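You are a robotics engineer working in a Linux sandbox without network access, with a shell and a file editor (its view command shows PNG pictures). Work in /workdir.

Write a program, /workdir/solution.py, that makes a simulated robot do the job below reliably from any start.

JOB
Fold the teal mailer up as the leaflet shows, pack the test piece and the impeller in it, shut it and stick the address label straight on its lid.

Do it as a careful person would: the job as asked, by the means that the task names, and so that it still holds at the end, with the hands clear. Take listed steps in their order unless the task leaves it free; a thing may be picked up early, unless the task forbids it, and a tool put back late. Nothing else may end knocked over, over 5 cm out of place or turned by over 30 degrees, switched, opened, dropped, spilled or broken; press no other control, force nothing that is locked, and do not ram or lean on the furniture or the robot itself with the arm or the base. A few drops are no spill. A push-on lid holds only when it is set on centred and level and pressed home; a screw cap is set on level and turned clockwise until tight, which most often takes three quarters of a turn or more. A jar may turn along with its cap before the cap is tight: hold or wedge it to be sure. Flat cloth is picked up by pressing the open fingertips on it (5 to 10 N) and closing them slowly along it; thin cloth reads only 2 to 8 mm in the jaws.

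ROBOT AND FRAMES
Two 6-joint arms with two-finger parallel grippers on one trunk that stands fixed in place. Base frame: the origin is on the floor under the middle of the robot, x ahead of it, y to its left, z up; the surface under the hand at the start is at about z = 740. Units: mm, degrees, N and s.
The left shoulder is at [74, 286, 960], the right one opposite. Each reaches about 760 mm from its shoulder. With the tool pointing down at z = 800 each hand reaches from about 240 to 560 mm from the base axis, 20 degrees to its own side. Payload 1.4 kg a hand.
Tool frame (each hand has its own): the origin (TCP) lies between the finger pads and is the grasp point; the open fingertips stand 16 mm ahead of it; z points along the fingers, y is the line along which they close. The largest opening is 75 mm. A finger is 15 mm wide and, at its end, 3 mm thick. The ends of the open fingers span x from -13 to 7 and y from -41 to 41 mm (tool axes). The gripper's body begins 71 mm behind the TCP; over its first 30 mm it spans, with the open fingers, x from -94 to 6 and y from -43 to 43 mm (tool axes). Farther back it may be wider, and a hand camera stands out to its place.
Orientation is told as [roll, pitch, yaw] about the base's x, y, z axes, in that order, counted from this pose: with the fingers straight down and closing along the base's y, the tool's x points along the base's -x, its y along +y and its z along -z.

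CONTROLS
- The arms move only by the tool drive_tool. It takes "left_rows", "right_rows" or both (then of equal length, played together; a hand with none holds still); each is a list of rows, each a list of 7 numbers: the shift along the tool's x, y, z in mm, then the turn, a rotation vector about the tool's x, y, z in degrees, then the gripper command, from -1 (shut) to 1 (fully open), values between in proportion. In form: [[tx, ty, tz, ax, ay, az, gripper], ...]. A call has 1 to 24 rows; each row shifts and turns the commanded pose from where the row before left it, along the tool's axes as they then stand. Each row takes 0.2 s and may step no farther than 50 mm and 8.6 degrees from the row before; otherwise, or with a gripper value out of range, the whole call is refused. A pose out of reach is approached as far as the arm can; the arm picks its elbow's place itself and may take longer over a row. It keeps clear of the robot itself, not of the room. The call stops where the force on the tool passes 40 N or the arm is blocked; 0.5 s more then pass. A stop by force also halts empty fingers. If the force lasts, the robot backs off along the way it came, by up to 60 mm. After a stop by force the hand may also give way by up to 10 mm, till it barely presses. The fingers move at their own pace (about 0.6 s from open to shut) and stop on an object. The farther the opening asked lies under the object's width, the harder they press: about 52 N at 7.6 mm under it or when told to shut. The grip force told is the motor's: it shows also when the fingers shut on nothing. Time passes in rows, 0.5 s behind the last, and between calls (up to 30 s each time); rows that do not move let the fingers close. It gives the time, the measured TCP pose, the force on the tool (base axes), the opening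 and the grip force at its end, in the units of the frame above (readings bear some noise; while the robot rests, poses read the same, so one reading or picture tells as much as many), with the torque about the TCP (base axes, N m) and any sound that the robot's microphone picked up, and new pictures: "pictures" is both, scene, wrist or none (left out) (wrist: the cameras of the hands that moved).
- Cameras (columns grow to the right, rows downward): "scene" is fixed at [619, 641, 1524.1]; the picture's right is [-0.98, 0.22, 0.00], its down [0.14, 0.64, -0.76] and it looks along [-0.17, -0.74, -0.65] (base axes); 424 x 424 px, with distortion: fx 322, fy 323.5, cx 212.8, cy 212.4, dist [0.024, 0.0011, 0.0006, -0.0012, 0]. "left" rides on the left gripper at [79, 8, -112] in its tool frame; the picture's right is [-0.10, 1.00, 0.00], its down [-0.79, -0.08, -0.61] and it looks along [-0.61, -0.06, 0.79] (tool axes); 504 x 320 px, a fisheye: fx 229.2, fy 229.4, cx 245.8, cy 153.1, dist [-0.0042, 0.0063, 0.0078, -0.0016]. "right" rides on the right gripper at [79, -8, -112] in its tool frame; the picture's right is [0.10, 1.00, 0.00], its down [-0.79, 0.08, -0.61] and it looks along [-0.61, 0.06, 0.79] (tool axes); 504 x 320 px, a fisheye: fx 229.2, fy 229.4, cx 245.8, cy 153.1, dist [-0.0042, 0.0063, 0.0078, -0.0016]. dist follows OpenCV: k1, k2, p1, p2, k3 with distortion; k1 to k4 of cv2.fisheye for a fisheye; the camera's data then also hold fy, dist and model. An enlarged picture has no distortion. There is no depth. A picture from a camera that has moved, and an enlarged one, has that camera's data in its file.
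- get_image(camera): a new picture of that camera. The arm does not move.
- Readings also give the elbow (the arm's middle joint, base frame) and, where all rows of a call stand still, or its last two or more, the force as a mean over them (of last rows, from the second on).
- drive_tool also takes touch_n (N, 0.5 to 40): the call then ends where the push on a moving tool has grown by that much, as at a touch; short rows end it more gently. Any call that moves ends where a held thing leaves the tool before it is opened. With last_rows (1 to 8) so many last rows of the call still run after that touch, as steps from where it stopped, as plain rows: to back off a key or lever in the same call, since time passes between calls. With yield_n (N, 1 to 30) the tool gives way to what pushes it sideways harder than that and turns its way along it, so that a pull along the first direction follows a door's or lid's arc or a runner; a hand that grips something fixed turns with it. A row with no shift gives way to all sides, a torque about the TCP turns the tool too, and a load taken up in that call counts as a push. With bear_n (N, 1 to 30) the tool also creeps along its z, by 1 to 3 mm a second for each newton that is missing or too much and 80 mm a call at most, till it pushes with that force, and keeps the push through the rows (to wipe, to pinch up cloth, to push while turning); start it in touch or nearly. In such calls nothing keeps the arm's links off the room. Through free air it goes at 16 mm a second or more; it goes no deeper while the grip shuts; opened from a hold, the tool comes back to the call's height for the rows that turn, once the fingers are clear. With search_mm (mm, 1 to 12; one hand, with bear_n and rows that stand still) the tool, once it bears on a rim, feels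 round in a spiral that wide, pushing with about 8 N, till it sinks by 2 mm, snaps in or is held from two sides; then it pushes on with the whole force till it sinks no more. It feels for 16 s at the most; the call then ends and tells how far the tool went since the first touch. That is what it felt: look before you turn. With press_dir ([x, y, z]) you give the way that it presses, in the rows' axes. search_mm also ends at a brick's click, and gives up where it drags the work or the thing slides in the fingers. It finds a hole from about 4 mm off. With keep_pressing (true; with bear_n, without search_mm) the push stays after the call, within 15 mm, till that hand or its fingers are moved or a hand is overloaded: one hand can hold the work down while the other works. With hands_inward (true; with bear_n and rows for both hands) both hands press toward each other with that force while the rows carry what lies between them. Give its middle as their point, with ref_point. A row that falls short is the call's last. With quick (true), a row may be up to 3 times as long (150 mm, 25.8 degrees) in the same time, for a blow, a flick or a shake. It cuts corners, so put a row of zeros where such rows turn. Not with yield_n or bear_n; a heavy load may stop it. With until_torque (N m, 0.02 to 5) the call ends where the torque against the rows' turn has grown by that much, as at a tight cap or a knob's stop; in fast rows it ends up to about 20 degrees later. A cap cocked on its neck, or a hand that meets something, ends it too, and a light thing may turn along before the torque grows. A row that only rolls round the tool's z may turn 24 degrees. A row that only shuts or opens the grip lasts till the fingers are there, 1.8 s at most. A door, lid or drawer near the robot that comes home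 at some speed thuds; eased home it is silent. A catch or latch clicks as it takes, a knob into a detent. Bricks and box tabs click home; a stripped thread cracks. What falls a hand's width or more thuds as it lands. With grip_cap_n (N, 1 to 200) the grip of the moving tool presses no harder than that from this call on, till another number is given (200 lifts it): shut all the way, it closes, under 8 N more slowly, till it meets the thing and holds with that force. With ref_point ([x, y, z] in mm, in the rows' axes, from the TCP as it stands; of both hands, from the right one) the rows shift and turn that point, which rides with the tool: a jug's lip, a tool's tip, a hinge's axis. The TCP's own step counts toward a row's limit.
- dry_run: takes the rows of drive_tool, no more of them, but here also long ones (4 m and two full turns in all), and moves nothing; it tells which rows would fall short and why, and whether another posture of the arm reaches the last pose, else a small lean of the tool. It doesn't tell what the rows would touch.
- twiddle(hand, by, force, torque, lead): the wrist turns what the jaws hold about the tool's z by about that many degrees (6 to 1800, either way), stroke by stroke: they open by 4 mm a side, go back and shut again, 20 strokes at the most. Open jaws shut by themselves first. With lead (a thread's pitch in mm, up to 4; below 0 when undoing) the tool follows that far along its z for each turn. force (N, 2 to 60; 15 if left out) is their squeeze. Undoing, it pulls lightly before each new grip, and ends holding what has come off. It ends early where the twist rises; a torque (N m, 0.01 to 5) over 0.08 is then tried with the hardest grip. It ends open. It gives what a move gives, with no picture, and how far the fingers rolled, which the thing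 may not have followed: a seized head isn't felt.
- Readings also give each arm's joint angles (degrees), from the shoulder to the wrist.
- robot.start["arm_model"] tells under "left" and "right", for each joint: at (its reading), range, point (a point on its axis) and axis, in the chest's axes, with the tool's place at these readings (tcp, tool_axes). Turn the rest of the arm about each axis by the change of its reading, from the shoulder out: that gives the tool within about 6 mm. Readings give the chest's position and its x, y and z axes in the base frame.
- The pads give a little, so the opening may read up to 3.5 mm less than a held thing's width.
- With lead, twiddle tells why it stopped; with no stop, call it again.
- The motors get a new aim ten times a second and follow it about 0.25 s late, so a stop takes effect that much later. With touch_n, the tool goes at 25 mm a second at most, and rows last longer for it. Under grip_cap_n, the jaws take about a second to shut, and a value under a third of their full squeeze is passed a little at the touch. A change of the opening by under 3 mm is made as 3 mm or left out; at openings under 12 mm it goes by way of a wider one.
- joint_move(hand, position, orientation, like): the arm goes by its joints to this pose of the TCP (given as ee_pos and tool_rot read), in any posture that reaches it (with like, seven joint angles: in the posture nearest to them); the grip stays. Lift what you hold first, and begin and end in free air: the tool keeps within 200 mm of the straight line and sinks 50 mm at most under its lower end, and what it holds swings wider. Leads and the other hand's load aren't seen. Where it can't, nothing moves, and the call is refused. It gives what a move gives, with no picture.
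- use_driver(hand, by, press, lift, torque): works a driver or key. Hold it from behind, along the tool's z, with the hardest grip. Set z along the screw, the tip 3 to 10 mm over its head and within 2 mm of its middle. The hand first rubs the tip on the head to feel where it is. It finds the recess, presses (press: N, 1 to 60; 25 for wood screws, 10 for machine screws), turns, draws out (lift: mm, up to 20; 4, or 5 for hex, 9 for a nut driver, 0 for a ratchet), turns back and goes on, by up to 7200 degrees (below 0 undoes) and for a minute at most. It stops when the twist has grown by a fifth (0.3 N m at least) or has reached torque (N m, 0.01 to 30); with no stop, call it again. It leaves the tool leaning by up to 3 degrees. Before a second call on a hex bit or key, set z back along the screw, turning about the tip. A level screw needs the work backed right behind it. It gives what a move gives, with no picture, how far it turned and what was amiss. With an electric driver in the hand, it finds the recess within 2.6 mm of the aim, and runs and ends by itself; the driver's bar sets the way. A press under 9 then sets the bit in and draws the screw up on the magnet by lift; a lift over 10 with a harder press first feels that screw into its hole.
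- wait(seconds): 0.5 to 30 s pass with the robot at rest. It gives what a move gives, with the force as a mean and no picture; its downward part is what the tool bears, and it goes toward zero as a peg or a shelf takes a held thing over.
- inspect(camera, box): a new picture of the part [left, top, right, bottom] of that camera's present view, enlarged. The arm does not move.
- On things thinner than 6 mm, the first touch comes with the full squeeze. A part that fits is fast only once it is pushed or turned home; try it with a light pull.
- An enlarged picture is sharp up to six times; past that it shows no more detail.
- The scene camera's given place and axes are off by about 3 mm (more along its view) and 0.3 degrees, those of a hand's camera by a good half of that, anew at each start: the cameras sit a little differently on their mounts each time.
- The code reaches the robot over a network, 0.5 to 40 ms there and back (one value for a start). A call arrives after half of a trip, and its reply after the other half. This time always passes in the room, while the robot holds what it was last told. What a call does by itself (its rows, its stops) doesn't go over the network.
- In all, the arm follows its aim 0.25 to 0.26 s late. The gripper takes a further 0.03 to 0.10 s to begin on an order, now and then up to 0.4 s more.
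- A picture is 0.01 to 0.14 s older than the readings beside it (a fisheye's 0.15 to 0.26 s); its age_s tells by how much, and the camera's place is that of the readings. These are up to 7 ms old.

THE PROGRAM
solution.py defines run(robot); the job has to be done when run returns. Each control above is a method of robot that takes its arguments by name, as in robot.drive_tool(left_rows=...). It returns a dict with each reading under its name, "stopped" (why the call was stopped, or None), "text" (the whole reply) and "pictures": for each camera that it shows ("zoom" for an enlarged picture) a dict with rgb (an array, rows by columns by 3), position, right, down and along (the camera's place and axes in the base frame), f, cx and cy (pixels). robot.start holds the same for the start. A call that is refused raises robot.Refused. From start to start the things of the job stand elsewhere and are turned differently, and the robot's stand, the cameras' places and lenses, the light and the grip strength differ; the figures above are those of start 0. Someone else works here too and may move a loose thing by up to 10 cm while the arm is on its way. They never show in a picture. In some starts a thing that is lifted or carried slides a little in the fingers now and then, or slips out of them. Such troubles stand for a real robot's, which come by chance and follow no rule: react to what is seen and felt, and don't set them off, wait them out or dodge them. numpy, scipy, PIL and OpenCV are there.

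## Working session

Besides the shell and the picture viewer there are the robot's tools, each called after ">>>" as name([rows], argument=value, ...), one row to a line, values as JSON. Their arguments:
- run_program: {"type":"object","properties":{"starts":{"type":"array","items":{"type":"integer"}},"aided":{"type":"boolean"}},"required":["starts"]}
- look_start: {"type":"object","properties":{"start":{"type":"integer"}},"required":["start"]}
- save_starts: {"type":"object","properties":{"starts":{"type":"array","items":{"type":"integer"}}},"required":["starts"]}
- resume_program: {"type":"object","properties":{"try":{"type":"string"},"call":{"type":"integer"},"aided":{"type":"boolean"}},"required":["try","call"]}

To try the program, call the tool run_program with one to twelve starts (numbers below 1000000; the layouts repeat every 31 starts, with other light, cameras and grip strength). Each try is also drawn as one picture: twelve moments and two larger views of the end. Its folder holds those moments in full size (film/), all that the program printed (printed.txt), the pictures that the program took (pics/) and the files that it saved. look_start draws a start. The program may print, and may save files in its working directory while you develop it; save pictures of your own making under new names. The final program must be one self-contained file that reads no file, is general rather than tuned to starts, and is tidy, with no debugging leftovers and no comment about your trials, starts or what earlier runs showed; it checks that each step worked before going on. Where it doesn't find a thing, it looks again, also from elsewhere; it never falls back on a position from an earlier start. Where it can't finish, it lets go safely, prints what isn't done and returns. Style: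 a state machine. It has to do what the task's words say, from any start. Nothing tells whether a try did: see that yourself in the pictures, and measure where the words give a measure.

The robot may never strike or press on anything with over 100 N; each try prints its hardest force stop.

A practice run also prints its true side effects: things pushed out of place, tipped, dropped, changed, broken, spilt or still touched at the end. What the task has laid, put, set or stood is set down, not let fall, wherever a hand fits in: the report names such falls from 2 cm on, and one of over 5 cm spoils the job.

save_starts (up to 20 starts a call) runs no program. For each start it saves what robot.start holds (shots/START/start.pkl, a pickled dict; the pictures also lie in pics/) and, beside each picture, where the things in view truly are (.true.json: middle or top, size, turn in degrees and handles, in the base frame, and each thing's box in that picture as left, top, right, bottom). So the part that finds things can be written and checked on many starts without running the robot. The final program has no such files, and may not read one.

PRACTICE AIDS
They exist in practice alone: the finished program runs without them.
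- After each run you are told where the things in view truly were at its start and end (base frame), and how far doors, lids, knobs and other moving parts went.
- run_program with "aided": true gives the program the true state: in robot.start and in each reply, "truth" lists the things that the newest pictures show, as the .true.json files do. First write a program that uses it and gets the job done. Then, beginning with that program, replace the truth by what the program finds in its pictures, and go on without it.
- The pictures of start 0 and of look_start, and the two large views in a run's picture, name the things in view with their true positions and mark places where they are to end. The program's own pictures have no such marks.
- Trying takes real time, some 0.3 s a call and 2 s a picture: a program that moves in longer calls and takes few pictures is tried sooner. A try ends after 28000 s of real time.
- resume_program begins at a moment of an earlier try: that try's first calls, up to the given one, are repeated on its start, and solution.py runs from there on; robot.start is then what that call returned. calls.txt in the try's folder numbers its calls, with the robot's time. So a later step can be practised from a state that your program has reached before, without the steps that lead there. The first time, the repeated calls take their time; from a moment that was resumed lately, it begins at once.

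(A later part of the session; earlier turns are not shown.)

```bash
cd /workdir; cat fin/h_job.py fin/i_crease.py
```

```text
# ------------------------------------------------- the job: getting ready

PARTS = {'test piece': 28, 'impeller': -33}         # where each goes along the mailer's x
PLACE = dict(x=8, y=8, yaw=4)
PRESS_SPOTS = [*itertools.product((-55, 0, 55), (-90, -20, 40, 100, 180, 255)), (-200, 0), (200, 0),
               *itertools.product((-115, 115), (-85, 0, 85, 180))]
SEARCH = {'left': [(420, 260), (290, 190), (560, 260), (420, 400), (420, 90), (280, 380), (600, 420), (600, 90),
                   (280, 20), (450, 540)],
          'right': [(400, -380), (280, -380), (520, -380), (420, -240), (400, -500), (280, -240), (560, -240)]}


class Preparing(Rig):
    """Calibrates, finds the things, and lays the flat mailer where both hands can work on it."""

    def __init__(self, robot):
        super().__init__(robot)
        self.last_seen, self.edge = {}, None

    @property
    def mailer(self):
        return self.things['mailer']

    @mailer.setter
    def mailer(self, mailer):
        self.things['mailer'] = mailer

    def suppose(self, **state):
        self.mailer = self.mailer.but(**state)

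    def aside(self, hand):
        self.travel(hand, Way(np.array([320, 400 * SIDE[hand], 970]), pointing(0, 80, 180), 0))

    def look(self, hand, target, heading, pitch, distance):
        self.face(hand, target, heading, pitch, distance)
        self.settle()
        return self.view(hand)

    def measure(self, sigma, *cameras):
        """Fit the mailer to new pictures; if it is not in place, it is looked for farther round."""
        self.settle()
        views = [self.view(camera, self.mailer.point(0, 30, 40)) for camera in cameras]
        mailer, _, seen = fit(self.mailer, views, sigma)
        if seen < 0.5:
            moved = fit(self.mailer, views, dict(x=50, y=50, yaw=20))[0]
            mailer, _, seen = max((mailer, 0, seen), fit(moved, views, sigma), key=lambda result: result[2])
        if seen < 0.3:
            raise Snag('the mailer is not as it should be')
        self.mailer = mailer

    def spot_blank(self):
        """The flat mailer as the scene camera shows it, and the enlarged view."""
        blank, seen = find_blank(self.view('scene'))
        if seen < 0.4:
            for hand in SIDE:
                self.travel(hand, Way(np.array([250, 300 * SIDE[hand], 1100]), pointing(0, 70, 180)))
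            blank, seen = find_blank(self.view('scene'))
        if seen < 0.4:
            raise Snag('the flat mailer is not to be seen')
        view = self.view('scene', blank.point(*BLANK_MIDDLE))
        return fit(blank, [view], dict(x=5, y=5, yaw=2))[0], view

    def calibrate(self):
        self.things['feeder'] = Block((0, -900, 0), (900, -100, FEEDER_TOP))
        self.mailer, scene_view = self.spot_blank()
        pictures = {hand: [] for hand in SIDE}
        self.aside('right')
        for hand in SIDE:
            for way in calibration_ways(self, hand, self.mailer):
                with contextlib.suppress(Snag):
                    self.travel(hand, way)
                    self.settle()
                    pictures[hand].append((self.arms[hand].angles(), self.view(hand)))
            self.aside(hand)
        blank, _ = self.spot_blank()
        if max(norm(blank.point(0, y, 0) - self.mailer.point(0, y, 0)) for y in (-120, 280)) > 8:
            raise Snag('the mailer was moved')
        self.mailer, miss = calibrate(self, self.mailer, pictures, scene_view)
        if miss > 1.2:
            raise Snag('the pictures do not agree')
        self.spare = 20

    def seek(self, name, last=None):
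        """Look at place after place; what is glimpsed counts once a close look finds it there again."""
        hand = 'right' if name == 'label' else 'left'
        finder = find_label if name == 'label' else functools.partial(find_part, name=name)
        for place in [last] * (last is not None) + [np.array([*xy, TABLE]) for xy in SEARCH[hand]]:
            found, sure = finder(self.look(hand, place, 0, 80, 350))
            for heading in (20, -20):
                if sure < 0.3:
                    break
                glimpsed = found
                found, sure = finder(self.look(hand, glimpsed.origin, heading, 82, 235))
                if sure > 0.5 and norm(found.origin - glimpsed.origin) < 15:
                    return found
        raise Snag(f'the {name} is not to be found')

    def find_feeder(self, last=None):
        self.things['label'] = label = self.seek('label', last)
        self.things['feeder'] = Block((-61, -22, -75), (61, 96, 1), label.origin, label['yaw'])
        self.edge = max(label.point(x, y, 0)[1] for x in (-60, 60) for y in (-21, 95))

    def find_things(self):
        self.find_feeder()
        self.aside('right')
        for name in PARTS:
            self.part(name)

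    def part(self, name):
        if name not in self.things:
            self.things[name] = self.seek(name, self.last_seen.get(name))
        return self.things[name]

    def creasing_place(self):
        return Mailer(x=415, y=np.clip(self.edge + 365, 110, 215), yaw=180)

    def folding_place(self):
        return Mailer(x=420, y=np.clip(self.edge + 300, 55, 155), yaw=-90)

    def turning_place(self):
        return np.array([465, max(self.edge + 300, 60), TABLE])

    def grips(self, name, pitches, rolls):
        """The ways in which the left hand can take a part, the best first."""
        part = self.part(name)
        headings = part.yaw + np.arange(0, 360, 90 if name == 'test piece' else 15)
        rated = []
        for heading, pitch, roll in itertools.product(headings, pitches, rolls):
            way = Way(part.origin + 5 * EZ, pointing(heading, pitch, roll), 75)
            room = min(self.clearance('left', way, (name, 'mailer', 'table')), self.clearance('left', way.back(100, 75)) - 8)
            if room > 6:
                rated.append((min(room, 25) + 0.3 * min(self.arms['left'].ease(way), 30), way))
        return [way for _, way in sorted(rated, key=lambda entry: -entry[0])]

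    def pick(self, name, way):
        """Take a part, if it still lies where it was seen."""
        arm = self.arms['left']
        self.travel('left', way.back(100, 75))
        self.last_seen[name] = self.things.pop(name).origin
        self.settle()
        part, sure = find_part(self.view('left'), name)
        if sure < 0.3 or norm(part.origin - self.last_seen[name]) > 22:
            raise Snag(f'the {name} is no longer there')
        self.go({'left': [way.back(25), way.back(8), way, *way.jaws(40), way.free(50 * EZ)]})
        if not 44 < arm.opening < 57:
            raise Snag(f'the {name} is not in the jaws')
        arm.load = np.array([[0, 0, 12, 30]])

    def put(self, name, approach, way, gap, retreat):
        """Set the part in the left hand down."""
        arm = self.arms['left']
        self.travel('left', approach[0])
        if arm.opening > 44:
            self.go({'left': [*approach[1:], way.free(10 * EZ), way, way.but(force=-2 * EZ)]})
        if arm.opening < 44:
            raise Snag(f'the {name} has slipped out')
        arm.load = arm.load[:0]
        self.go({'left': [*way.jaws(gap), *retreat]})

    def in_the_way(self, place):
        return (norm(place - self.turning_place()) < 320 or place[1] < self.folding_place()['y'] + 300
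                or place[0] < 545 and place[1] < self.creasing_place()['y'] + 330)

    def parking_spot(self, name, pitch, roll):
        """A way point over bare table beyond the room that the folding needs, or None."""
        arm, other = self.arms['left'], next(self.part(other) for other in PARTS if other != name)
        for x, y in sorted(itertools.product(range(370, 680, 30), range(350, 620, 30)),
                           key=lambda xy: xy[1] + 0.3 * abs(xy[0] - 560)):
            spot, heading = np.array([x, y, TABLE]), bearing('left', (x, y))
            ways = [Way(spot + 5 * EZ, pointing(heading + turn, pitch, roll), 75) for turn in (0, 90, -90, 180)]
            ways = [way for way in ways if min(arm.ease(way), arm.ease(way.back(80)), arm.ease(way.free(50 * EZ))) > 6
                    and self.clearance('left', way, (name, 'mailer', 'table')) > 20]
            if (ways and not self.in_the_way(spot) and min(self.mailer.distance(spot[None]), other.distance(spot)) > 75
                    and arm.ease(Way(spot + 40 * rot(EZ, heading) @ EX, pointing(heading, 62, 180))) > 6
                    and is_bare(self.look('left', spot, heading, 70, 280), spot)):
                return ways[0].free(), Part(spot, heading)

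    def park(self, name):
        """Set a part down out of the way."""
        if not self.in_the_way(self.part(name).origin) and self.grips(name, [62], [180]):
            return
        for pitch, roll in itertools.product((62, 76, 90), (180, 0)):
            grips = self.grips(name, [pitch], [roll])
            spot = grips and self.parking_spot(name, pitch, roll)
            if spot:
                way, parked = spot
                self.pick(name, grips[0])
                self.put(name, [way.free(50 * EZ)], way, 75, [way.back(80)])
                self.things[name] = parked
                return
        raise Snag(f'the {name} cannot be moved out of the way')

    def slides(self, goal):
        """Rows of places along which the flat mailer may be slid next, the most useful first."""
        blank, middle = self.mailer, self.mailer.point(*BLANK_MIDDLE)
        turn = wrap(goal['yaw'] - blank['yaw'])
        moves = [(goal.point(*BLANK_MIDDLE) - middle, turn)] * int(abs(turn) < 40)
        moves += [(self.turning_place() - middle, np.clip(turn, -most, most)) for most in (80, 50, 25, 0)]
        moves += [(rot(EZ, heading) @ EX * 70, 0) for heading in (90, 60, 120, 30, 150)]
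        things = [thing for name, thing in self.things.items() if name in ('easel', 'feeder', *PARTS)]
        for (shift, turn), share in itertools.product(moves, (1, 0.5)):
            places = []
            for part in np.linspace(0, share, 7):
                yaw = blank['yaw'] + part * turn
                x, y, _ = middle + part * shift - rot(EZ, yaw) @ BLANK_MIDDLE
                places.append(blank.but(x=x, y=y, yaw=yaw))
            room = np.array([[thing.distance(rim_points(place, EZ * 2000)).min() for thing in things] for place in places])
            if norm(shift) + 3 * abs(turn) > 14 and np.all(room >= np.minimum(room[0] - 1, 25)):
                yield places

    def pressing(self, places):
        """Way points for the fingertips of both hands that lead the flat mailer along those places, or None."""
        options = {hand: [] for hand in SIDE}
        for (hand, arm), spot in itertools.product(self.arms.items(), PRESS_SPOTS):
            tips = np.array([place.point(*spot, 3) for place in places])
            outward = np.diff(tips, axis=0) @ rot(EZ, bearing(hand, tips[3])) @ EX
            # A leaning fingertip digs in when it is pushed forward.
            for R in [pointing(10 * SIDE[hand], 89, 180), pointing(bearing(hand, tips[3]), 68, 180)][:1 + (outward.max() < 2)]:
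                ways = [Way(tip, R, 0) for tip in tips]
                if all(way.tip[0] > 325 and min(arm.ease(way), arm.ease(way.free(35 * EZ))) > 8 and arm.joints(way)[2] > 42
                       and self.clearance(hand, way, ('mailer', 'table', OTHER[hand])) > 15 for way in ways[::2]):
                    options[hand].append(ways)
                    break
        pairs = [(min(norm(a.tip - b.tip) for a, b in zip(*pair)), dict(zip(SIDE, pair)))
                 for pair in itertools.product(*options.values())]
        for span, stroke in sorted(pairs, key=lambda pair: abs(pair[0] - 300)):
            if span > 160 and all(self.apart(left=a, right=b) > 25 for a, b in zip(*stroke.values())):
                return stroke

    def lay_out(self):
        """Slide and turn the flat mailer under the fingertips till its front wall is at the left hand."""
        goal = self.creasing_place()
        self.aside('left')
        self.mailer = self.spot_blank()[0]
        for _ in range(9):
            self.face('left', self.mailer.point(*BLANK_MIDDLE), -40, 75, 340)
            self.measure(dict(x=20, y=20, yaw=10), 'left', 'scene')
            if norm(self.mailer.origin - goal.origin) < 16 and abs(wrap(self.mailer['yaw'] - goal['yaw'])) < 6:
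                return
            places, stroke = next((found for places in self.slides(goal) for found in [(places, self.pressing(places))]
                                   if found[1]), (None, None))
            if not stroke:
                break
            paths = {}
            for hand, ways in stroke.items():
                self.travel(hand, ways[0].free(35 * EZ, 0))
                moves = np.gradient([way.tip for way in ways], axis=0)
                pulls = 3.5 * moves / np.maximum(norm(moves, axis=1, keepdims=True), 4) - 5 * EZ
                paths[hand] = [ways[0].free(6 * EZ), ways[0], ways[0].but(force=-5 * EZ),
                               *(way.but(force=pull) for way, pull in zip(ways, pulls)),
                               ways[-1].but(force=-5 * EZ), ways[-1], ways[-1].free(35 * EZ)]
            self.go(paths, step=16)
            self.mailer = places[-1]
        raise Snag('the flat mailer cannot be brought to its place')

    def let_go(self):
        """Ease off, set down what is carried, open the jaws and draw both hands back."""
        for hand, arm in self.arms.items():
            here = Way(*arm.pose(), at=NOUGHT)
            with contextlib.suppress(Snag):
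                if len(arm.load) and arm.opening > 44:
                    here = here.free(EZ * min(TABLE + 22 - here.p[2], 0))
                    self.go({hand: [here]}, touch_n=12)
            arm.load, here = arm.load[:0], Way(*arm.pose(), at=NOUGHT)
            with contextlib.suppress(Snag):
                self.go({hand: [here, *here.jaws(min(arm.opening + 22, 75))]}, grip_cap_n=200)
        for hand, arm in self.arms.items():
            for way in (arm.way.back(70), arm.way.back(35), arm.way.free(50 * EZ)):
                with contextlib.suppress(Snag):
                    self.go({hand: [way]})
                    break


# ------------------------------------------- the job: front and back wall

GRIP_X = 30


def front_grip(m, angle, down=0, torque=0, reared=0, force=NOUGHT, depth=22, under=0):
    """The left hand holding the front wall at angle to the table, with the floor reared about the back crease."""
    (c, s), (cr, sr) = cs(angle), cs(reared)
    tip = m.point(GRIP_X, 56.5 - 113 * cr - depth * c + under * s, 1.5 + 113 * sr + depth * s + under * c)
    return Way(tip, pointing(m['yaw'] + 90, angle, 90), force=m.axes @ force - down * EZ, torque=-torque * m.axes[:, 0])


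def back_pin(m):
    """The right hand's fingertips on the flat back wall."""
    return Way(m.point(GRIP_X, 85, 3), pointing(m['yaw'] - 100, 42, -90))


class Creasing(Preparing):
    """Bends the front and the back wall till they stay up."""

    def holds_card(self, hand, what):
        if not 1 < self.arms[hand].opening < 9:
            raise Snag(f'the {what} is not in the {hand} jaws')

    def rear_up(self):
        """With the back wall pinned, a finger pushes on the front edge and carries it up."""
        m, R = self.mailer, pointing(self.mailer['yaw'] + 90, 85, 90)
        pin = back_pin(m)

        def at(y, z, along=0, up=0):
            return Way(m.point(GRIP_X, y, z), R, 40, m.axes @ [0, along, up], finger(R, -m.axes[:, 1], 40))

        self.travel('left', at(-135, 60))
        self.travel('right', pin.free(70 * EZ, 0))
        self.go({'right': [pin.free(10 * EZ), pin, pin.but(force=-18 * EZ)],
                 'left': [at(-127, 8), at(-126, 0), at(-126, 0, 0, -3)]})
        self.go({'left': [at(-120, 0, 3, -3), at(-120, 0, 6, -3)]}, step=3)
        path = []
        for angle in (2, 5, 10, 15, 20, 25, 30, 35, 40):
            (c, s), lift = cs(angle), 0.3 + crease_moment(angle, 182) / 0.177
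            path.append(at(56.5 - 175 * c, 175 * s, 5 * c + lift * s, lift * c - 5 * s))
        self.go({'left': [*path, at(-125, 175 * s), at(-150, 175 * s)]}, step=15)

    def take_front(self):
        """Take the reared front wall, bend the back crease with it, and bring the floor down again."""
        m, R = self.mailer, pointing(self.mailer['yaw'] + 90, 25, 90)
        under = [Way(m.point(GRIP_X, y, z), R, 50, at=finger(R, -EZ, 50))
                 for y, z in ((-150, 70), (-135, 12), (-110, 15), (-75, 30))]
        self.go({'left': under}, turn=8)
        self.go({'left': [front_grip(m, 27, reared=12, under=16).but(gap=0), front_grip(m, 27, reared=12, under=6),
                          *front_grip(m, 27, reared=14).jaws(0)]})
        self.holds_card('left', 'front wall')

        def reared(angle, push):
            c, s = cs(angle)
            return front_grip(m, angle + 10, 0, 0.1, angle, (0, push * s + 0.1 * angle * c, push * c - 0.1 * angle * s))

        self.go({'left': [reared(angle, (crease_moment(angle, 182) - 0.1) / 0.113) for angle in range(20, 91, 10)]})
        self.wait(2)
        self.go({'left': [reared(70, 2), reared(50, 0).free()]})
        pin = back_pin(m)
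        self.go({'right': [pin, pin.free(30 * EZ), Way(m.point(GRIP_X, 345, 130), pin.R)]}, step=40)
        self.go({'left': [front_grip(m, 42, reared=25), front_grip(m, 35, 3), front_grip(m, 35, 10, 0.15)]})
        self.holds_card('left', 'front wall')
        self.suppose(front=35, back=50)

    def bend_back(self, most):
        """Push the back wall over to that angle while the left hand holds the front wall."""
        m = self.mailer

        def at(angle, pitch, more=0):
            c, s = cs(angle)
            push = min(crease_moment(angle, 182), 0.0065 * max(0, angle - 45)) * 850 / 54 + more
            return Way(m.point(GRIP_X, 56.5 + 54 * c + 4 * s, 1.5 + 54 * s - 4 * c), pointing(m['yaw'] - 90, pitch, -90),
                       0, m.axes @ [0, -push * s, push * c])

        path = [at(angle, pitch) for angle, pitch in ((45, 18), (60, 18), (75, 18), (90, 18), (105, 22), (120, 32),
                                                      (135, 46))] + [at(most, most - 90, 8)]
        self.travel('right', path[0].free(m.axes @ [0, 150, 90], 0))
        self.go({'right': [path[0].free(m.axes @ [0, 12, 4])]}, step=30)
        self.go({'right': path, 'left': [front_grip(m, 35, 12, 0.15, force=-0.3 * EY * (way.force @ m.axes))
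                                         for way in path]}, step=10)
        slid = (self.arms['left'].tip() - front_grip(m, 35).tip) @ m.axes[:, 1] * m.axes[:, 1]
        self.press_on('right', unit(path[-1].force), path[-1].tip + slid, 28)
        self.wait(5)
        self.go({'right': [path[-2], at(110, 30).free(), at(80, 25).free(), at(80, 25).free(m.axes @ [0, 60, 30])],
                 'left': [front_grip(m, 35, 8)]}, step=15)
        self.suppose(back=88, **{'back ear' + sign: -32 for sign in SIGN.values()})

    def crease_back(self):
        self.rear_up()
        self.take_front()
        for most in (150, 155, 158):
            self.face('right', self.mailer.point(0, 60, 50), 50, 45, 330)
            self.measure(dict(PLACE, back=10, lid=3, flap=3, front=4), 'right', 'left', 'scene')
            if self.mailer['back'] > 76:
                return
            self.bend_back(most)
        raise Snag('the back wall does not stay up')

    def bring_round(self):
        """Bend the front wall, and turn the mailer by it till the lid is at the far side."""
        m, goal = self.mailer, self.folding_place()
        self.aside('right')
        self.go({'left': [front_grip(m, angle, 6, 0.7 * crease_moment(angle, 182)) for angle in range(45, 96, 10)]})
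        self.wait(1)
        shift, turn = goal.origin + [25, -25, 0] - m.origin, wrap(goal['yaw'] - 22 - m['yaw'])
        places = [m.but(x=m['x'] + share * shift[0], y=m['y'] + share * shift[1], yaw=m['yaw'] + share * turn, front=52)
                  for share in np.linspace(0, 1, 7)]
        self.go({'left': [front_grip(place, 62, 3, 0.05) for place in places]}, turn=7)
        self.holds_card('left', 'front wall')
        self.mailer, way = places[-1], front_grip(places[-1], 52)
        self.go({'left': [way, *way.jaws(40, 2), way.back(70)]})
```

```bash
cd /workdir; cat fin/j_sides.py fin/y_run.py; cat dev_tail.py; cat gp.py
```

```text
# ------------------------------------------------- the job: ears and sides

# For each ear: its end of the floor, how far it is bent, and the tool's aim at the angles of EAR_ANGLES.
EARS = {'front ear': (-1, 153, [(70, 45, 110), (58, 36, 110), (82, 36, 148), (92, 36, 165)]),
        'back ear': (1, 166, [(70, 45, 230), (70, 45, 230), (70, 45, 230), (62, 45, 236)])}
EAR_ANGLES = (0, 95, 140, 165)


def wall_grip(m, angle, down=0, torque=0):
    """The right hand holding the front wall at that angle, leaning away from the left side."""
    (c, s), (cl, sl) = cs(angle), cs(32)
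    up = np.array([0, -c, s])
    return Way(m.point(*[38, -56.5, 1.5] + 28 * up), m.axes @ frame(-sl * EX - cl * up, cl * EX - sl * up),
               force=-down * EZ, torque=-torque * m.axes[:, 0])


def astride(m, side, pitch, lean):
    """Tool axes that point inward at pitch and lean toward the lid, with the jaws across that side's crease."""
    (c, s), (cl, sl) = cs(pitch), cs(lean)
    inward = np.array([-side * c, 0, -s])
    return m.axes @ frame(cl * inward + sl * EY, sl * inward - cl * EY)


def side_grip(m, side, down=0, outward=0, tilt=0, up=0):
    """A hand holding the ear tips or the finished wall at that side; tilt lifts the other side."""
    m = m.but(roll=side * tilt, z=TABLE + 93.3 * cs(tilt)[1] + up)
    return Way(m.point(side * 90, -3, 14), astride(m, side, 90, 25), force=m.axes @ [-side * outward, 0, -down])


class Folding(Creasing):
    """Turns the ears in and rolls the side walls over them."""

    def survey(self, side, **sigma):
        """Measure the mailer with the camera of the free hand at that side."""
        m = self.mailer
        self.face(HAND[side], m.point(20 * side, 10, 50), m['yaw'] + 90 + 50 * side, 45, 300)
        self.measure(dict(PLACE, **sigma), HAND[side], 'scene')

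    def take(self):
        """The right hand stands the front wall up and moves the mailer to its place."""
        self.aside('left')
        self.survey(1, front=8, back=6, lid=3, flap=3)
        m, goal = self.mailer, self.folding_place()
        way = wall_grip(m, m['front'])
        self.travel('right', way.back(85, 36))
        self.go({'right': [way.back(40), way, *way.jaws(0)]})
        self.holds_card('right', 'front wall')
        self.go({'right': [*(wall_grip(m, angle, 12, 0.0065 * (angle - m['front']))
                             for angle in np.linspace(m['front'], 84, 5)[1:]),
                           wall_grip(goal, 84, 3, 0.2), wall_grip(goal, 84, 12, 0.2)]})
        self.suppose(x=goal['x'], y=goal['y'], yaw=goal['yaw'], front=84)

    def fold_ear(self, side, ear):
        """Push an ear round with the shut fingers, so far that it springs back to square."""
        m, hand, name, (end, most, aims) = self.mailer, HAND[side], ear + SIGN[side], EARS[ear]

        def at(angle, load=1.0, radius=43):
            R, t = m.but(**{name: angle}).frames()[name]
            aim = m.aimed(side, *(np.interp(angle, EAR_ANGLES, values) for values in zip(*aims)))
            return Way(R @ [side * (90 + radius), end * 76.5, -3.5] + t, aim,
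                       force=load * crease_moment(angle, 58) * 850 / radius * R[:, 2])

        behind = at(min(m[name], 0) - 22 - 7 * end, radius=52)
        self.travel(hand, behind.back(60, 0))
        self.go({hand: [behind, *map(at, np.linspace(0, most, 9))]}, step=14, turn=7)
        self.wait(2)
        self.go({hand: [at(135, 0.5), at(108, 0), at(108).back(70)]})
        self.suppose(**{name: 90})

    def fold_ears(self, side):
        self.survey(side, front=5, back=5, lid=3, flap=3, **{ear + SIGN[side]: 10 for ear in EARS})
        for ear in EARS:
            self.fold_ear(side, ear)

    def pull_upright(self):
        """The left hand pulls the back wall upright by its ear."""
        m = self.mailer

        def at(angle, pull=0):
            turn = rot(EX, angle - 90)
            arm = turn @ [-89, -38.5, 34.5]
            return Way(m.point(*arm + [0, 56.5, 1.5]), m.axes @ turn @ m.axes.T @ astride(m, -1, 90, 41),
                       force=pull * m.axes @ unit(np.cross(EX, arm)))

        way = at(m['back'])
        self.travel('left', way.back(65, 34))
        self.go({'left': [way.back(20), way, *way.jaws(0)], 'right': [wall_grip(m, 90, 10, 0.23)]})
        self.holds_card('left', 'back ear')
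        self.go({'left': [*(at(angle, 3) for angle in np.linspace(m['back'], 93, 5)[1:]), at(93, 5)]}, step=7)
        self.go({'left': [at(90), *at(90).jaws(26, 2), at(90).back(60)]})
        self.suppose(front=90)

    def clasp(self):
        """The left hand takes the tips of both left ears, which holds the front and the back wall up."""
        self.survey(-1, front=4, back=6, lid=3, flap=3)
        self.pull_upright()
        self.survey(-1, front=4, back=6, lid=3, flap=3)
        m = self.mailer
        way = side_grip(m, -1)
        first = way.free(m.axes @ [0, -0.73, -0.79] * (m['back'] - 91), 30)
        self.travel('left', first.back(90, 30))
        self.go({'left': [first.back(25), first]})
        self.go({'left': first.jaws(0, 6)}, grip_cap_n=7)
        self.holds_card('left', 'pair of ears')
        self.go({'left': [way.but(force=m.axes @ [0, -0.3, -0.95] * pull) for pull in (3, 6)]}, step=4)
        self.go({'left': [*self.arms['left'].way.jaws(0), side_grip(m, -1, 5)]}, grip_cap_n=200)
        way = wall_grip(m, 90)
        self.go({'right': [way, *way.jaws(30, 2), way.back(70)]})
        self.suppose(back=90)

    def raise_side(self, side):
        """The holding hand tilts the mailer, so that a finger gets under the side and can stand it up."""
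        m, hand, holder = self.mailer, HAND[side], HAND[-side]

        def at(angle, radius, pitch):
            (c, s), push = cs(angle), crease_moment(angle, 117) * 1000 / radius
            return Way(m.point(side * (93.3 + radius * c + 3 * s), 0, 1.5 + radius * s - 3 * c),
                       astride(m, side, pitch, 30), force=m.axes @ [-side * push * s, 0, push * c])

        def held(*load, **pose):
            return side_grip(m, -side, *load, **pose)

        outside = Way(m.point(side * 238, -10, 45), astride(m, side, 62, 30))
        self.travel(hand, outside.free(m.axes @ [side * 15, -10, 50], 0))
        self.go({holder: [held(2), held(up=4), held(tilt=12, up=4)]})
        self.go({hand: [outside, Way(m.point(side * 200, 0, 32), astride(m, side, 48, 30))]}, step=25)
        self.go({hand: [at(30, 100, 42), at(45, 90, 34), at(58, 85, 26), at(70, 84, 22), at(88, 88, 22)],
                 holder: [held(tilt=6, up=3), held(4), held(8), held(8, 1), held(8, 2)]}, step=12)
        self.suppose(**{'outer' + SIGN[side]: 87})

    def roll(self, side):
        """One finger keeps the outer wall up while the other turns the inner wall over and down."""
        m, hand, holder = self.mailer, HAND[side], HAND[-side]

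        def at(pitch, gap, z, push, down, x=96, y=0, lean=30, upper=False):
            return Way(m.point(side * x, y, z), astride(m, side, pitch, lean), gap, m.axes @ [-side * push, 0, -down],
                       finger(astride(m, side, 22, 30), EZ if upper else -EZ, gap))

        def held(outward):
            return side_grip(m, -side, 8, outward)

        self.go({hand: [at(22, gap, 90, 2, 0, x=97, upper=True) for gap in (12, 24, 36, 48, 48)]})
        self.go({hand: [at(22, 48, 47, 4, 0), at(35, 48, 46, 4.5, 1), at(60, 48, 44, 4, 2), at(90, 48, 40, 2, 3)],
                 holder: [held(4), held(4), held(4), held(2)]}, turn=7)
        self.go({hand: [at(90, 42, 38, 1, 3), at(90, 36, 35, 0, 3), at(90, 26, 33, 0, 3, y=-10, lean=26),
                        at(90, 18, 31, 0, 2, y=-20, lean=22), *[at(90, 11, 31, 0, 1, y=-20, lean=22)] * 2],
                 holder: [held(0)]})
        way = Way(m.point(side * 90, -20, 31), astride(m, side, 90, 22))
        along = way.R[:, 2]
        self.go({hand: way.but(force=2 * along).jaws(0, 5)}, grip_cap_n=12)
        self.go({hand: [way.but(depth * along, force=push * along) for depth, push in ((2, 10), (5, 16), (9, 21), (13, 25))]},
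                step=4)
        way = way.free((self.arms[hand].tip() - way.tip) @ along * along)
        self.go({hand: [way.but(force=3 * along), *way.jaws(30), way.back(65)]}, grip_cap_n=200)
        self.suppose(**{panel + SIGN[side]: 88 for panel in ('outer', 'top', 'inner')})

    def seat(self, side):
        """Press on the wall's top till its tabs click into the floor."""
        m, hand = self.mailer, HAND[side]
        way = Way(m.point(side * 90, 0, 66), m.aimed(side, 20, 75, 270))
        self.travel(hand, way.free(40 * EZ, 0))
        self.go({hand: [way.free(5 * EZ)]})
        for push in (8, 14, 20, 26):
            self.go({hand: [way.but(force=push * unit(way.R[:, 2] - 0.5 * EZ))]})
            if 'click' in self.heard:
                break
        self.go({hand: [way, way.free(45 * EZ)]})
        if 'click' not in self.heard:
            raise Snag(f'the {hand} wall does not click home')
        self.suppose(**{panel + SIGN[side]: 90 for panel in ('outer', 'top', 'inner')})

    def close_side(self, side):
        self.heard = ''
        self.survey(side, front=3, back=4, lid=3, flap=3)
        self.raise_side(side)
        self.measure(dict(x=4, y=4, yaw=2, back=3, **{'outer' + SIGN[side]: 6}), HAND[-side], 'scene')
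        self.roll(side)
        self.survey(side, back=3, lid=3, **{panel + SIGN[side]: 8 for panel in ('outer', 'top', 'inner')})
        self.seat(side)

    def hand_over(self):
        """The right hand takes the finished wall, and the left one lets go."""
        way = side_grip(self.mailer, 1)
        self.travel('right', way.back(90, 30))
        self.go({'right': [way.back(25), way, *way.jaws(0, 2), side_grip(self.mailer, 1, 6)]})
        if not 4 < self.arms['right'].opening < 16:
            raise Snag('the right wall is not in the jaws')
        self.release('left')

    def release(self, hand):
        way = self.arms[hand].way.free()
        self.go({hand: [way, *way.jaws(30, 2), way.back(85)]})


class Job(Folding):
    pass


# The states in their order, each with the one to go on from after a snag.
STATES = {
    ('calibrate',): ('calibrate',),
    ('find_things',): ('find_things',),
    ('park', 'test piece'): ('park', 'test piece'),
    ('park', 'impeller'): ('park', 'impeller'),
    ('lay_out',): ('lay_out',),
    ('crease_back',): None,
    ('bring_round',): None,
    ('take',): None,
    ('fold_ears', -1): None,
    ('clasp',): None,
    ('fold_ears', 1): None,
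    ('close_side', 1): None,
    ('hand_over',): None,
    ('close_side', -1): None,
    ('release', 'right'): None,
}


def machine(job, state):
    following, snags = dict(zip(STATES, list(STATES)[1:])), dict.fromkeys(STATES, 0)
    while state:
        try:
            getattr(job, state[0])(*state[1:])
            state = following.get(state)
        except Snag as snag:
            print(f'{state[0]}: {snag}')
            job.let_go()
            snags[state] += 1
            state = STATES[state] if snags[state] < 4 else None


def run(robot):
    machine(Job(robot), ('calibrate',))


# ================= development harness =================
import pickle,base64,traceback,time,zlib,sys
np.set_printoptions(precision=1,suppress=True,linewidth=220)
TRUE={'front':'front wall','back':'back wall','lid':'lid','flap':'tuck flap'}
for _n,_s in (('+','right '),('-','left ')):
    TRUE.update({k+_n:_s+v for k,v in {'front ear':'front ear','back ear':'back ear','outer':'outer wall','top':'wall top','inner':'inner wall','wing':'lid wing'}.items()})
TRUTH={}; FRESH=set(); SHOTS=[]; MARKS={}; LOG=[]; D=dict(calls=0,t=0,state='')
def log(*a): LOG.append(f"[{D['calls']} {D['t']:.0f}s] "+' '.join(str(x) for x in a))
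_print=print
def print(*a): log('PRINT',*a); _print(*a)
def _note(r):
    for t in r.get('truth') or []: k=t['name'].replace('teal mailer ',''); TRUTH[k]=t; FRESH.add(k)
_call=Rig.call
def call(self,name,**k):
    D['calls']+=1
    if name=='drive_tool': FRESH.clear()
    r=_call(self,name,**k); _note(r); D['t']=r.get('time_s',D['t'])
    if r.get('heard') and 'text' in r and r['heard']!='click': log('heard',r['heard'])
    if r.get('stopped'): log('STOP',r['stopped'])
    return r
Rig.call=call
_view=Rig.view
def view(self,camera,*a,**k):
    v=_view(self,camera,*a,**k); v.n=len(SHOTS)
    SHOTS.append(dict(pic={**v.picture,'rgb':cv2.imencode('.png',v.picture['rgb'])[1]},eye=v.eye,axes=v.axes,hidden=cv2.imencode('.png',v.hidden)[1],name=camera,state=D['state'],call=D['calls'],truth={k:TRUTH[k] for k in FRESH},
        q={h:a.angles() for h,a in self.arms.items()},pose={h:a.pose() for h,a in self.arms.items()},gap={h:a.opening for h,a in self.arms.items()},mailer=self.things['mailer'].state if 'mailer' in self.things else None))
    return v
Rig.view=view
def truth_line(m):
    t=TRUTH.get('teal mailer'); out=''
    if t and 'teal mailer' in FRESH: out=f"box {t['centre'][0]:.0f},{t['centre'][1]:.0f},{t['yaw']:.0f} tilt {t['tilt']} err {m['x']-t['centre'][0]:.1f},{m['y']-t['centre'][1]:.1f},{wrap(m['yaw']-t['yaw']):.1f} "
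    return out+' '.join(f"{k.replace(' ear','E').replace('ront','').replace('ack','')}={m[k]:.0f}"+(f"/{TRUTH[v]['now']:.0f}" if v in FRESH else '') for k,v in TRUE.items() if abs(m[k])>2.5 or (v in FRESH and abs(TRUTH[v]['now'])>2.5))
def show(job,hand,tag=''):
    a=job.arms[hand]; m=job.mailer; M=m.axes; p=a.tip()
    log('   ',tag,hand[0],'tip',(p-m.origin)@M,'err',(p-a.way.tip)@M,'push',a.push()@M,'gap',a.opening)
_fit=fit
def fit(sheet,views,sigma,search=True):
    out=_fit(sheet,views,sigma,search)
    if D['state']!='calibrate' and isinstance(sheet,Mailer):
        log('   fit',[getattr(v,'n',0) for v in views],f'seen {out[2]:.2f}',truth_line(out[0])); SHOTS[-1]['fit']=out[0].state
        for v in views: SHOTS[v.n]['fit']=out[0].state
    return out
_play=Rig.play
def play(self,steps,**k):
    try: _play(self,steps,**k)
    except Snag: log('   stopped at',{h:a.angles() for h,a in self.arms.items()}); raise
Rig.play=play
_go=Rig.go
def go(self,paths,*a,**k):
    f=traceback.extract_stack()[-2]
    if f.name in SLOW or f'{f.name}:{f.lineno}' in SLOW:
        for i in range(max(map(len,paths.values()))):
            _go(self,{h:[p[min(i,len(p)-1)]] for h,p in paths.items()},*a,**k)
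            for h in paths: show(self,h,f'{f.name}:{f.lineno}.{i}')
            for c in CAMS: self.view(c,self.mailer.point(0,20,40),200)
            log('      shot',len(SHOTS)-1,truth_line(self.mailer))
        return
    try: _go(self,paths,*a,**k)
    finally:
        f=traceback.extract_stack()[-2]
        for h in paths: show(self,h,f'{f.name}:{f.lineno}')
Rig.go=go
_seek=Job.seek
def seek(self,name,*a):
    f=_seek(self,name,*a); t=TRUTH.get(name.replace('label','address label'))
    if t: log('   seek',name,f.origin,'err',f.origin[:2]-t['centre'][:2],'yaw',round(f['yaw'] if name=='label' else f.yaw),t['yaw'])
    return f
Job.seek=seek
def _wrap(name):
    f=getattr(Job,name)
    def g(self,*a,**k):
        if D['state']: return f(self,*a,**k)
        if (name+''.join(str(x) for x in a)).replace(' ','')==STOP: raise KeyboardInterrupt
        D['state']=name; key=name+''.join(str(x) for x in a).replace(' ',''); MARKS.setdefault(key,pickle.dumps((D['calls'],a,{k:v for k,v in self.__dict__.items() if k!='robot'}))); log('==',key); t=time.process_time()
        try: return f(self,*a,**k)
        finally:
            D['state']=''
            if 'mailer' in self.things: log('   end',f'cpu {time.process_time()-t:.0f}',truth_line(self.mailer))
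    setattr(Job,name,g)
for _n in {s[0] if isinstance(s,tuple) else s for s in STATES}: _wrap(_n)
import types
_m=types.ModuleType('devsol'); sys.modules['devsol']=_m
for _c in [c for c in list(globals().values()) if isinstance(c,type) and c.__module__==Rig.__module__]: _c.__module__='devsol'; setattr(_m,_c.__name__,_c)
_run=run
def run(robot):
    _note(robot.start)
    try:
        if RESUME:
            key,blobs=RESUME; D['t']=robot.start['time_s']
            here=np.r_[robot.start['left_ee_pos'],robot.start['right_ee_pos']]
            calls,a,d=min((pickle.loads(zlib.decompress(base64.b64decode(b))) for b in blobs),key=lambda x:norm(np.r_[x[2]['arms']['left'].reading[0],x[2]['arms']['right'].reading[0]]-here))
            job=Job.__new__(Job); job.__dict__.update(d); job.robot=robot; D['calls']=calls; 
            machine(job,[s for s in STATES if ''.join(map(str,s)).replace(' ','')==key][0])
        else: _run(robot)
    except KeyboardInterrupt: pass
    except Exception: print(traceback.format_exc()[-600:])
    open('log.txt','w').write('\n'.join(LOG)+'\n'); pickle.dump(MARKS,open('marks.pkl','wb')); pickle.dump(SHOTS,open('shots.pkl','wb'))
"""dense gripper model for offline planning"""
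exec(open('/workdir/ld.py').read())
def grip_pts(gap,hand):
    g=gap/2; P=[]
    for s in (1,-1):
        for z in np.linspace(16,-55,15):
            f=(16-z)/71; x0=-5-(92*f if z<0 else 92*f*.6); t=3+21*f
            for x in np.linspace(x0,7,max(2,int((7-x0)/7))):
                P+=[(x,s*g,z,0),(x,s*(g+t),z,0)]
    for x in np.linspace(-94,6,11):
        for y in np.linspace(-43,43,9): P+=[(x,y,-71,0),(x,y,-85,0)]
    for z in np.linspace(-100,-162,5): P.append((-43,0,z,29))
    for x in np.linspace(10,97,8): P.append((x,4*SIDE[hand],-116,10))
    return np.array(P,float)
def panel_gaps(m,way,hand,gap=0,only=None):
    G=grip_pts(gap,hand); pts=G[:,:3]@way.R.T+way.p; out={}
    for (name,panel),(R,t) in zip(m.panels.items(),m.frames().values()):
        if only and name not in only: continue
        p=(pts-t)@R; beyond=np.maximum((p[:,:2]@panel.normals.T-panel.offsets).max(1),0)
        out[name]=np.min(np.hypot(beyond,p[:,2]-1.5)-1.5-G[:,3])
    out['table']=np.min(pts[:,2]-TABLE-G[:,3])
    return out
def reach(hand,way):
    q=inverse(hand,way.p,way.R)
    if q is None: return -99
    c,r=bulk(hand,q,0,np.zeros(18)); return min(margin(q),q[2]-25,min((ROOM[k].distance(c)-r)[8:].min() for k in ('trunk','easel','left shoulder','right shoulder'))-5)
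```

```bash
cd /workdir; wc src/*; cat src/s3.py
```

```text
   34   100  2341 src/box.py
    1   117   887 src/cache.py
   21    47  1621 src/col.py
   59   261  3960 src/dev.py
   21    49   794 src/e1.py
   18    43   998 src/e2.py
   27    66  1297 src/e3.py
   33    81  1947 src/e4.py
   27    81  1583 src/e5.py
   33   108  1970 src/e6.py
   15    58  1038 src/e7.py
   50   117  2267 src/kin.py
   60   214  3422 src/mot0.py
   80   301  4769 src/mot1.py
   94   410  6109 src/mot2.py
  116   493  6724 src/mot3.py
   70   215  5067 src/s1.py
   88   313  6203 src/s2.py
  118   426  8126 src/s3.py
    1     0     1 src/t1.py
   63   187  4198 src/vis0.py
 1029  3687 65322 total
PARK={h:P((300,60+270*SIDE[h],930),pointing(-25*SIDE[h],70,180)) for h in SIDE}
def release(b,m):
    b.go(**{h:[b.des[h].free(g=30),b.des[h].free(),b.des[h].free(-b.des[h].R[:,2]*85)] for h in SIDE}); look(b,m,'left'); look(b,m,'right')
def seat(b,m,s):
    h=HAND[s]; o=HAND[-s]; R=aimed(m,s,20,75,270); Q=lambda z,f=0,g=None:P(m.W(s*90,0,z),R,g,f*unit(R[:,2]-.5*EZ))
    b.swing(**{h:Q(105,g=0),o:P(m.W(-s*110,-30,120),aimed(m,-s,70,40,180))}); b.go(**{h:[Q(70),Q(67,3)]})
    for f in (8,14,20,26):
        b.go(**{h:[Q(66,f)]}); show(b,m,h,f); look(b,m,o,update=False)
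    b.go(**{h:[Q(66),Q(110)]}); look(b,m,o)
def seat1(b,m): seat(b,m,-1)
def seat2(b,m): seat(b,m,1)
STAGES+=[release,seat1,seat2]
def pack(b,m):
    h='left'; b.swing(right=PARK['right'])
    for name,x in (('test piece',28),('impeller',-33)):
        t=b.truth[name]; p=np.array([*t['centre'][:2],TABLE+5])
        a,=best(b,h,[(P(p,pointing(k,62,180)),) for k in ([t['yaw']+k for k in (0,90,180,270)] if x>0 else [0,15,30])])
        c=P(m.W(x,-6,8),aimed(m,-1,0,62,180)); out=-c.R[:,2]
        b.swing(left=P(m.W(-150,-60,170),c.R,75)); b.swing(left=a.free((0,0,70),75)); b.go(left=[a,a.but(g=40),a,a,a.free((0,0,90))],step=25); show(b,m,h)
        b.swing(left=P(m.W(-150,-50,100),c.R)); b.go(left=[P(m.W(x,-40,100),c.R),P(m.W(x,-12,70),c.R),c.free((0,0,10)),c,c.but(F=-2*EZ)]); show(b,m,h)
        b.go(left=[c.but(g=60),c,c,P(m.W(x,-12,70),c.R),P(m.W(x,-40,100),c.R)]); look(b,m,h); print(b.truth[name])
STAGES+=[pack]
PITCH={1:15,-1:30}; DEPTH={1:62,-1:58}
def edge(m,s,x,n=0,g=None,F=(0,0,0),finger=0,lid=None):
    """A hand at the lid's side s, the jaws across the lid; n is the way in from the lid's middle plane."""
    R,t=m.frame('lid',**({} if lid is None else dict(lid=lid))); c,si=cs(PITCH[s]); T=frame([-s*c,-si,0],[s*si,-c,0])
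    return P(R@[s*x,119.5+DEPTH[s],1.5+n]+t,R@T,g,R@F,at=(1,np.sign(T[2,1])*finger,16))
def grab(b,m):
    w=edge(m,1,62); b.swing(right=edge(m,1,165,g=44),left=PARK['left']); b.go(right=[w,w.but(g=0),w,w]); show(b,m,'right')
def wing(b,m,s):
    h=HAND[s]; o=HAND[-s]; H=b.des[o]; r=42
    def at(a,gap=58):
        c,si=cs(a); n=moment(max(a,0),101)/r*850
        return edge(m,s,82.2+r*c+4*si,r*si-4*c,gap,(-s*n*si,0,n*c*(a<90)),gap/2+1.5)
    w=at(-22).free(g=58); v=edge(m,s,165,-20,58,finger=30.5)
    if s<0: b.swing(**{h:v})
    else: b.go(**{h:[b.des[h].but(g=24),b.des[h].but(),edge(m,s,160),edge(m,s,160,-20,finger=13.5),v]})
    path=[w]+[at(a) for a in (0,22,45,68,90,105)]
    b.go(**{h:path,o:[H.but(F=-w.F) for w in path]},step=14); show(b,m,h); show(b,m,o); look(b,m,h,update=False)
    w=edge(m,s,56,1.5)
    b.go(**{h:[at(120,48),at(135,40),edge(m,s,54,10,28),edge(m,s,55,5,16),w.but(g=0),w,w,w],o:[H]},step=14); show(b,m,h); show(b,m,o); look(b,m,h,update=False)
    m.a['wing'+SIGN[s]]=98
def wing1(b,m): wing(b,m,-1)
def wing2(b,m): wing(b,m,1)
def corner(m,lid,a,gap,r=36,x=10,al=None,F=(0,0,0),g=True):
    """The left hand's near finger on the flap's back, r from its crease."""
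    R,t=m.frame('flap',lid=lid,flap=a); T=aimed(m,-1,0,124-lid if al is None else al,90)
    return P(R@[x,229+r,-2]+t,T,gap,R@F,at=(1,-np.sign(T[:,1]@m.M[:,1])*(gap/2+1.5),16))
def flap(b,m):
    h='left'; L=42
    b.go(left=[b.des[h].but(g=24),b.des[h].but(),edge(m,-1,90,2),edge(m,-1,140,15)]); look(b,m,h)
    b.go(right=[edge(m,1,56,1.5,lid=a) for a in (14,28,L)]); m.a['lid']=L; show(b,m,'right'); look(b,m,h,update=False)
    H=b.des['right']; r=38
    at=lambda a,gap=68:corner(m,L,a,gap,r,F=(0,0,moment(max(a,0),156)/r*850))
    b.swing(left=P(m.W(-120,-60,240),at(0).R,68)); b.go(left=[at(0).free((0,0,40)),at(0).free((0,0,10))])
    path=[at(a) for a in (0,20,40,60,80,95)]
    b.go(left=path,right=[H.but(F=-w.F*[1,1,0]) for w in path],step=12); show(b,m,h); show(b,m,'right'); look(b,m,h,update=False); look(b,m,update=False)
STAGES+=[grab,wing1,wing2,flap]
def vee(m,lid,g=None,F=(0,0,0),x=10,D=31):
    """The corner between lid and flap in the left hand's jaws."""
    R,t=m.frame('lid',lid=lid); T=aimed(m,-1,0,123-lid,90)
    return P(R@[x,229,1.5]+t+D*T[:,2],T,g,m.M@F)
def pinch(b,m):
    h='left'; L=m.a['lid']; H=b.des['right']; w=vee(m,L,52,(0,2,-2))
    b.go(left=[w],right=[H.but(F=.3*H.F)]); show(b,m,h); look(b,m,h,update=False)
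    w=vee(m,L,30,(0,0,-1)); b.go(left=[w]*6,right=[H.free()]); show(b,m,h); look(b,m,h,update=False)
def pinch(b,m):
    h='left'; L=m.a['lid']; H=b.des['right']; w=vee(m,L,54,(0,2,-2))
    b.go(left=[w],right=[H.but(F=.3*H.F)]); show(b,m,h); look(b,m,h,update=False)
    w=vee(m,L,30,(0,0,-1)); b.go(left=[w]*6,kw=dict(grip_cap_n=15)); b.go(right=[H.free()]); show(b,m,h); look(b,m,h,update=False)
    b.go(right=[H.free(g=22),H.free(),edge(m,1,90,2),edge(m,1,135,5)]); show(b,m,h); look(b,m,'right',update=False)
def shut(b,m):
    h='left'; L=m.a['lid']
    for a in (50,57,64):
        b.go(left=[vee(m,a,F=(0,0,-2))]); show(b,m,h); look(b,m,'right',update=False)
    def at(a,gap,f=3,al=59):
        R,t=m.frame('lid',lid=a); T=aimed(m,-1,0,al,90)
        return P(R@[10,229-37,0]+t,T,gap,f*R[:,2],at=(1,np.sign(T[:,1]@m.M[:,1])*gap/2,16))
    b.go(left=[at(65,44),at(66,52),at(68,60),at(70,66)]); show(b,m,h); look(b,m,'right',update=False)
    for a,f in ((78,4),(86,6),(90,10),(90,18)):
        b.go(left=[at(a,66,f)]); show(b,m,h); look(b,m,'right',update=False)
    b.go(left=[at(90,66,0),at(90,66,0).free((0,0,60))]); look(b,m,'right'); b.call('wait',seconds=10); look(b,m,'right'); look(b,m)
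STAGES+=[pinch,shut]
def turn(b,m):
    to=Box((465,-10),-62)
    def at(x,s,out=0,f=0,up=0): return P(x.W(s*(97+out),0,42+up),aimed(x,s,55+s*(-90-x.yaw)*.8,50,180),0,x.M@[-s*f,0,0])
    both=lambda x,**k:{HAND[s]:at(x,s,**k) for s in (1,-1)}
    b.go(right=[b.des['right'].free((0,-40,40),0)],left=[b.des['left'].free((0,0,40),0)]); b.swing(**both(m,out=30,up=70))
    way=[both(m,out=15),both(m),both(m,f=6)]+[both(Box(m.c+(to.c-m.c)*f,m.yaw+(to.yaw-m.yaw)*f),f=6) for f in (.25,.5,.75,1)]+[both(to),both(to,out=15),both(to,out=30,up=70)]
    b.go(**{h:[w[h] for w in way] for h in SIDE},step=14); m.c[:]=to.c; m.yaw=to.yaw; look(b,m,'left')
def lab(b,cam='left',box=None):
    if FAKE: return
    r=b.call('get_image',camera=cam) if box is None else b.call('inspect',camera=cam,box=box); m=NOW['m']
    for t in r['truth']:
        if t['name']=='address label':
            x=b.truth['teal mailer']; print('   label',rot(EZ,-x['yaw'])@(np.array(t['centre'])-[*x['centre'][:2],TABLE]),t['yaw']-x['yaw'],t['tilt'],t['foot_top_z'],'box',x['centre'],x['yaw'],'gap',b.r['right_finger_gap'])
def peel(b,m):
    t=b.truth['address label']; c=np.array(t['centre']); L=rot(EZ,t['yaw']+90); h='right'
    B=L@rot(EY,55); z=B@[*cs(0),0]; n=B[:,2]; R=np.stack([np.cross(n,z),n,z],1)
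    Q=lambda x,z,gap:P(c+L@[-45+x,0,z],R,gap,at=(1,-gap/2,16))
    b.swing(right=Q(-20,60,50)); b.go(right=[Q(-12,0,50),Q(5,-13,50)],step=12); show(b,m,h)
    b.go(right=[Q(10,-11,50),Q(12,-5,50),Q(13,0,50)]+[Q(13,2,g) for g in (42,34,26,19,12,6,0,0,0)],step=4); lab(b,'right')
    b.go(right=[Q(17,15,0),Q(24,30,0),Q(38,55,0),Q(45,75,0),Q(45,110,0)],step=8); lab(b,'right')
def stick(b,m):
    h='right'; W,M=m.W,m.M; t=b.truth['address label']; p,R=b.true(h); X=25; Z=66
    G=np.stack([EZ,EX,EY],1); c=np.array(t['centre']); print((c-p-R@[1,0,16])@R@G)
    def at(y,z,pitch=32,g=None,F=(0,0,0)): return P(W(X,y,z),M@rot(EZ,90)@rot(EY,pitch)@G.T,g,M@F)
    b.swing(right=at(-19,Z+90),left=P(W(-60,20,Z+70),aimed(m,-1,95,48,180),0))
    b.go(right=[at(-19,Z+55)]); show(b,m,h); lab(b)
    b.go(right=[at(-19,Z+42)],step=4); show(b,m,h); lab(b)
    b.go(right=[at(-23,Z+32),at(-27,Z+20),at(-29.5,Z+10),at(-30,Z+6)],step=4); show(b,m,h); lab(b)
    Rl=aimed(m,-1,95,48,180); Q=lambda x,y,z,f=0:P(W(x,y,Z+z),Rl,F=f*Rl[:,2])
    b.go(left=[Q(X,28,25),Q(X,28,0),Q(X,28,-2,8)],step=15); show(b,m,'left'); lab(b)
    b.go(right=[at(-30,Z+12,g=12),at(-30,Z+12)]); lab(b)
    b.go(right=[at(-40,Z+12),at(-55,Z+14)],step=4); show(b,m,h); lab(b)
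    b.go(right=[at(-80,Z+40)]); lab(b,'right')
    b.go(left=[Q(X,28,0),Q(X,28,40)]); lab(b); look(b,m)
STAGES+=[turn,peel,stick]
```

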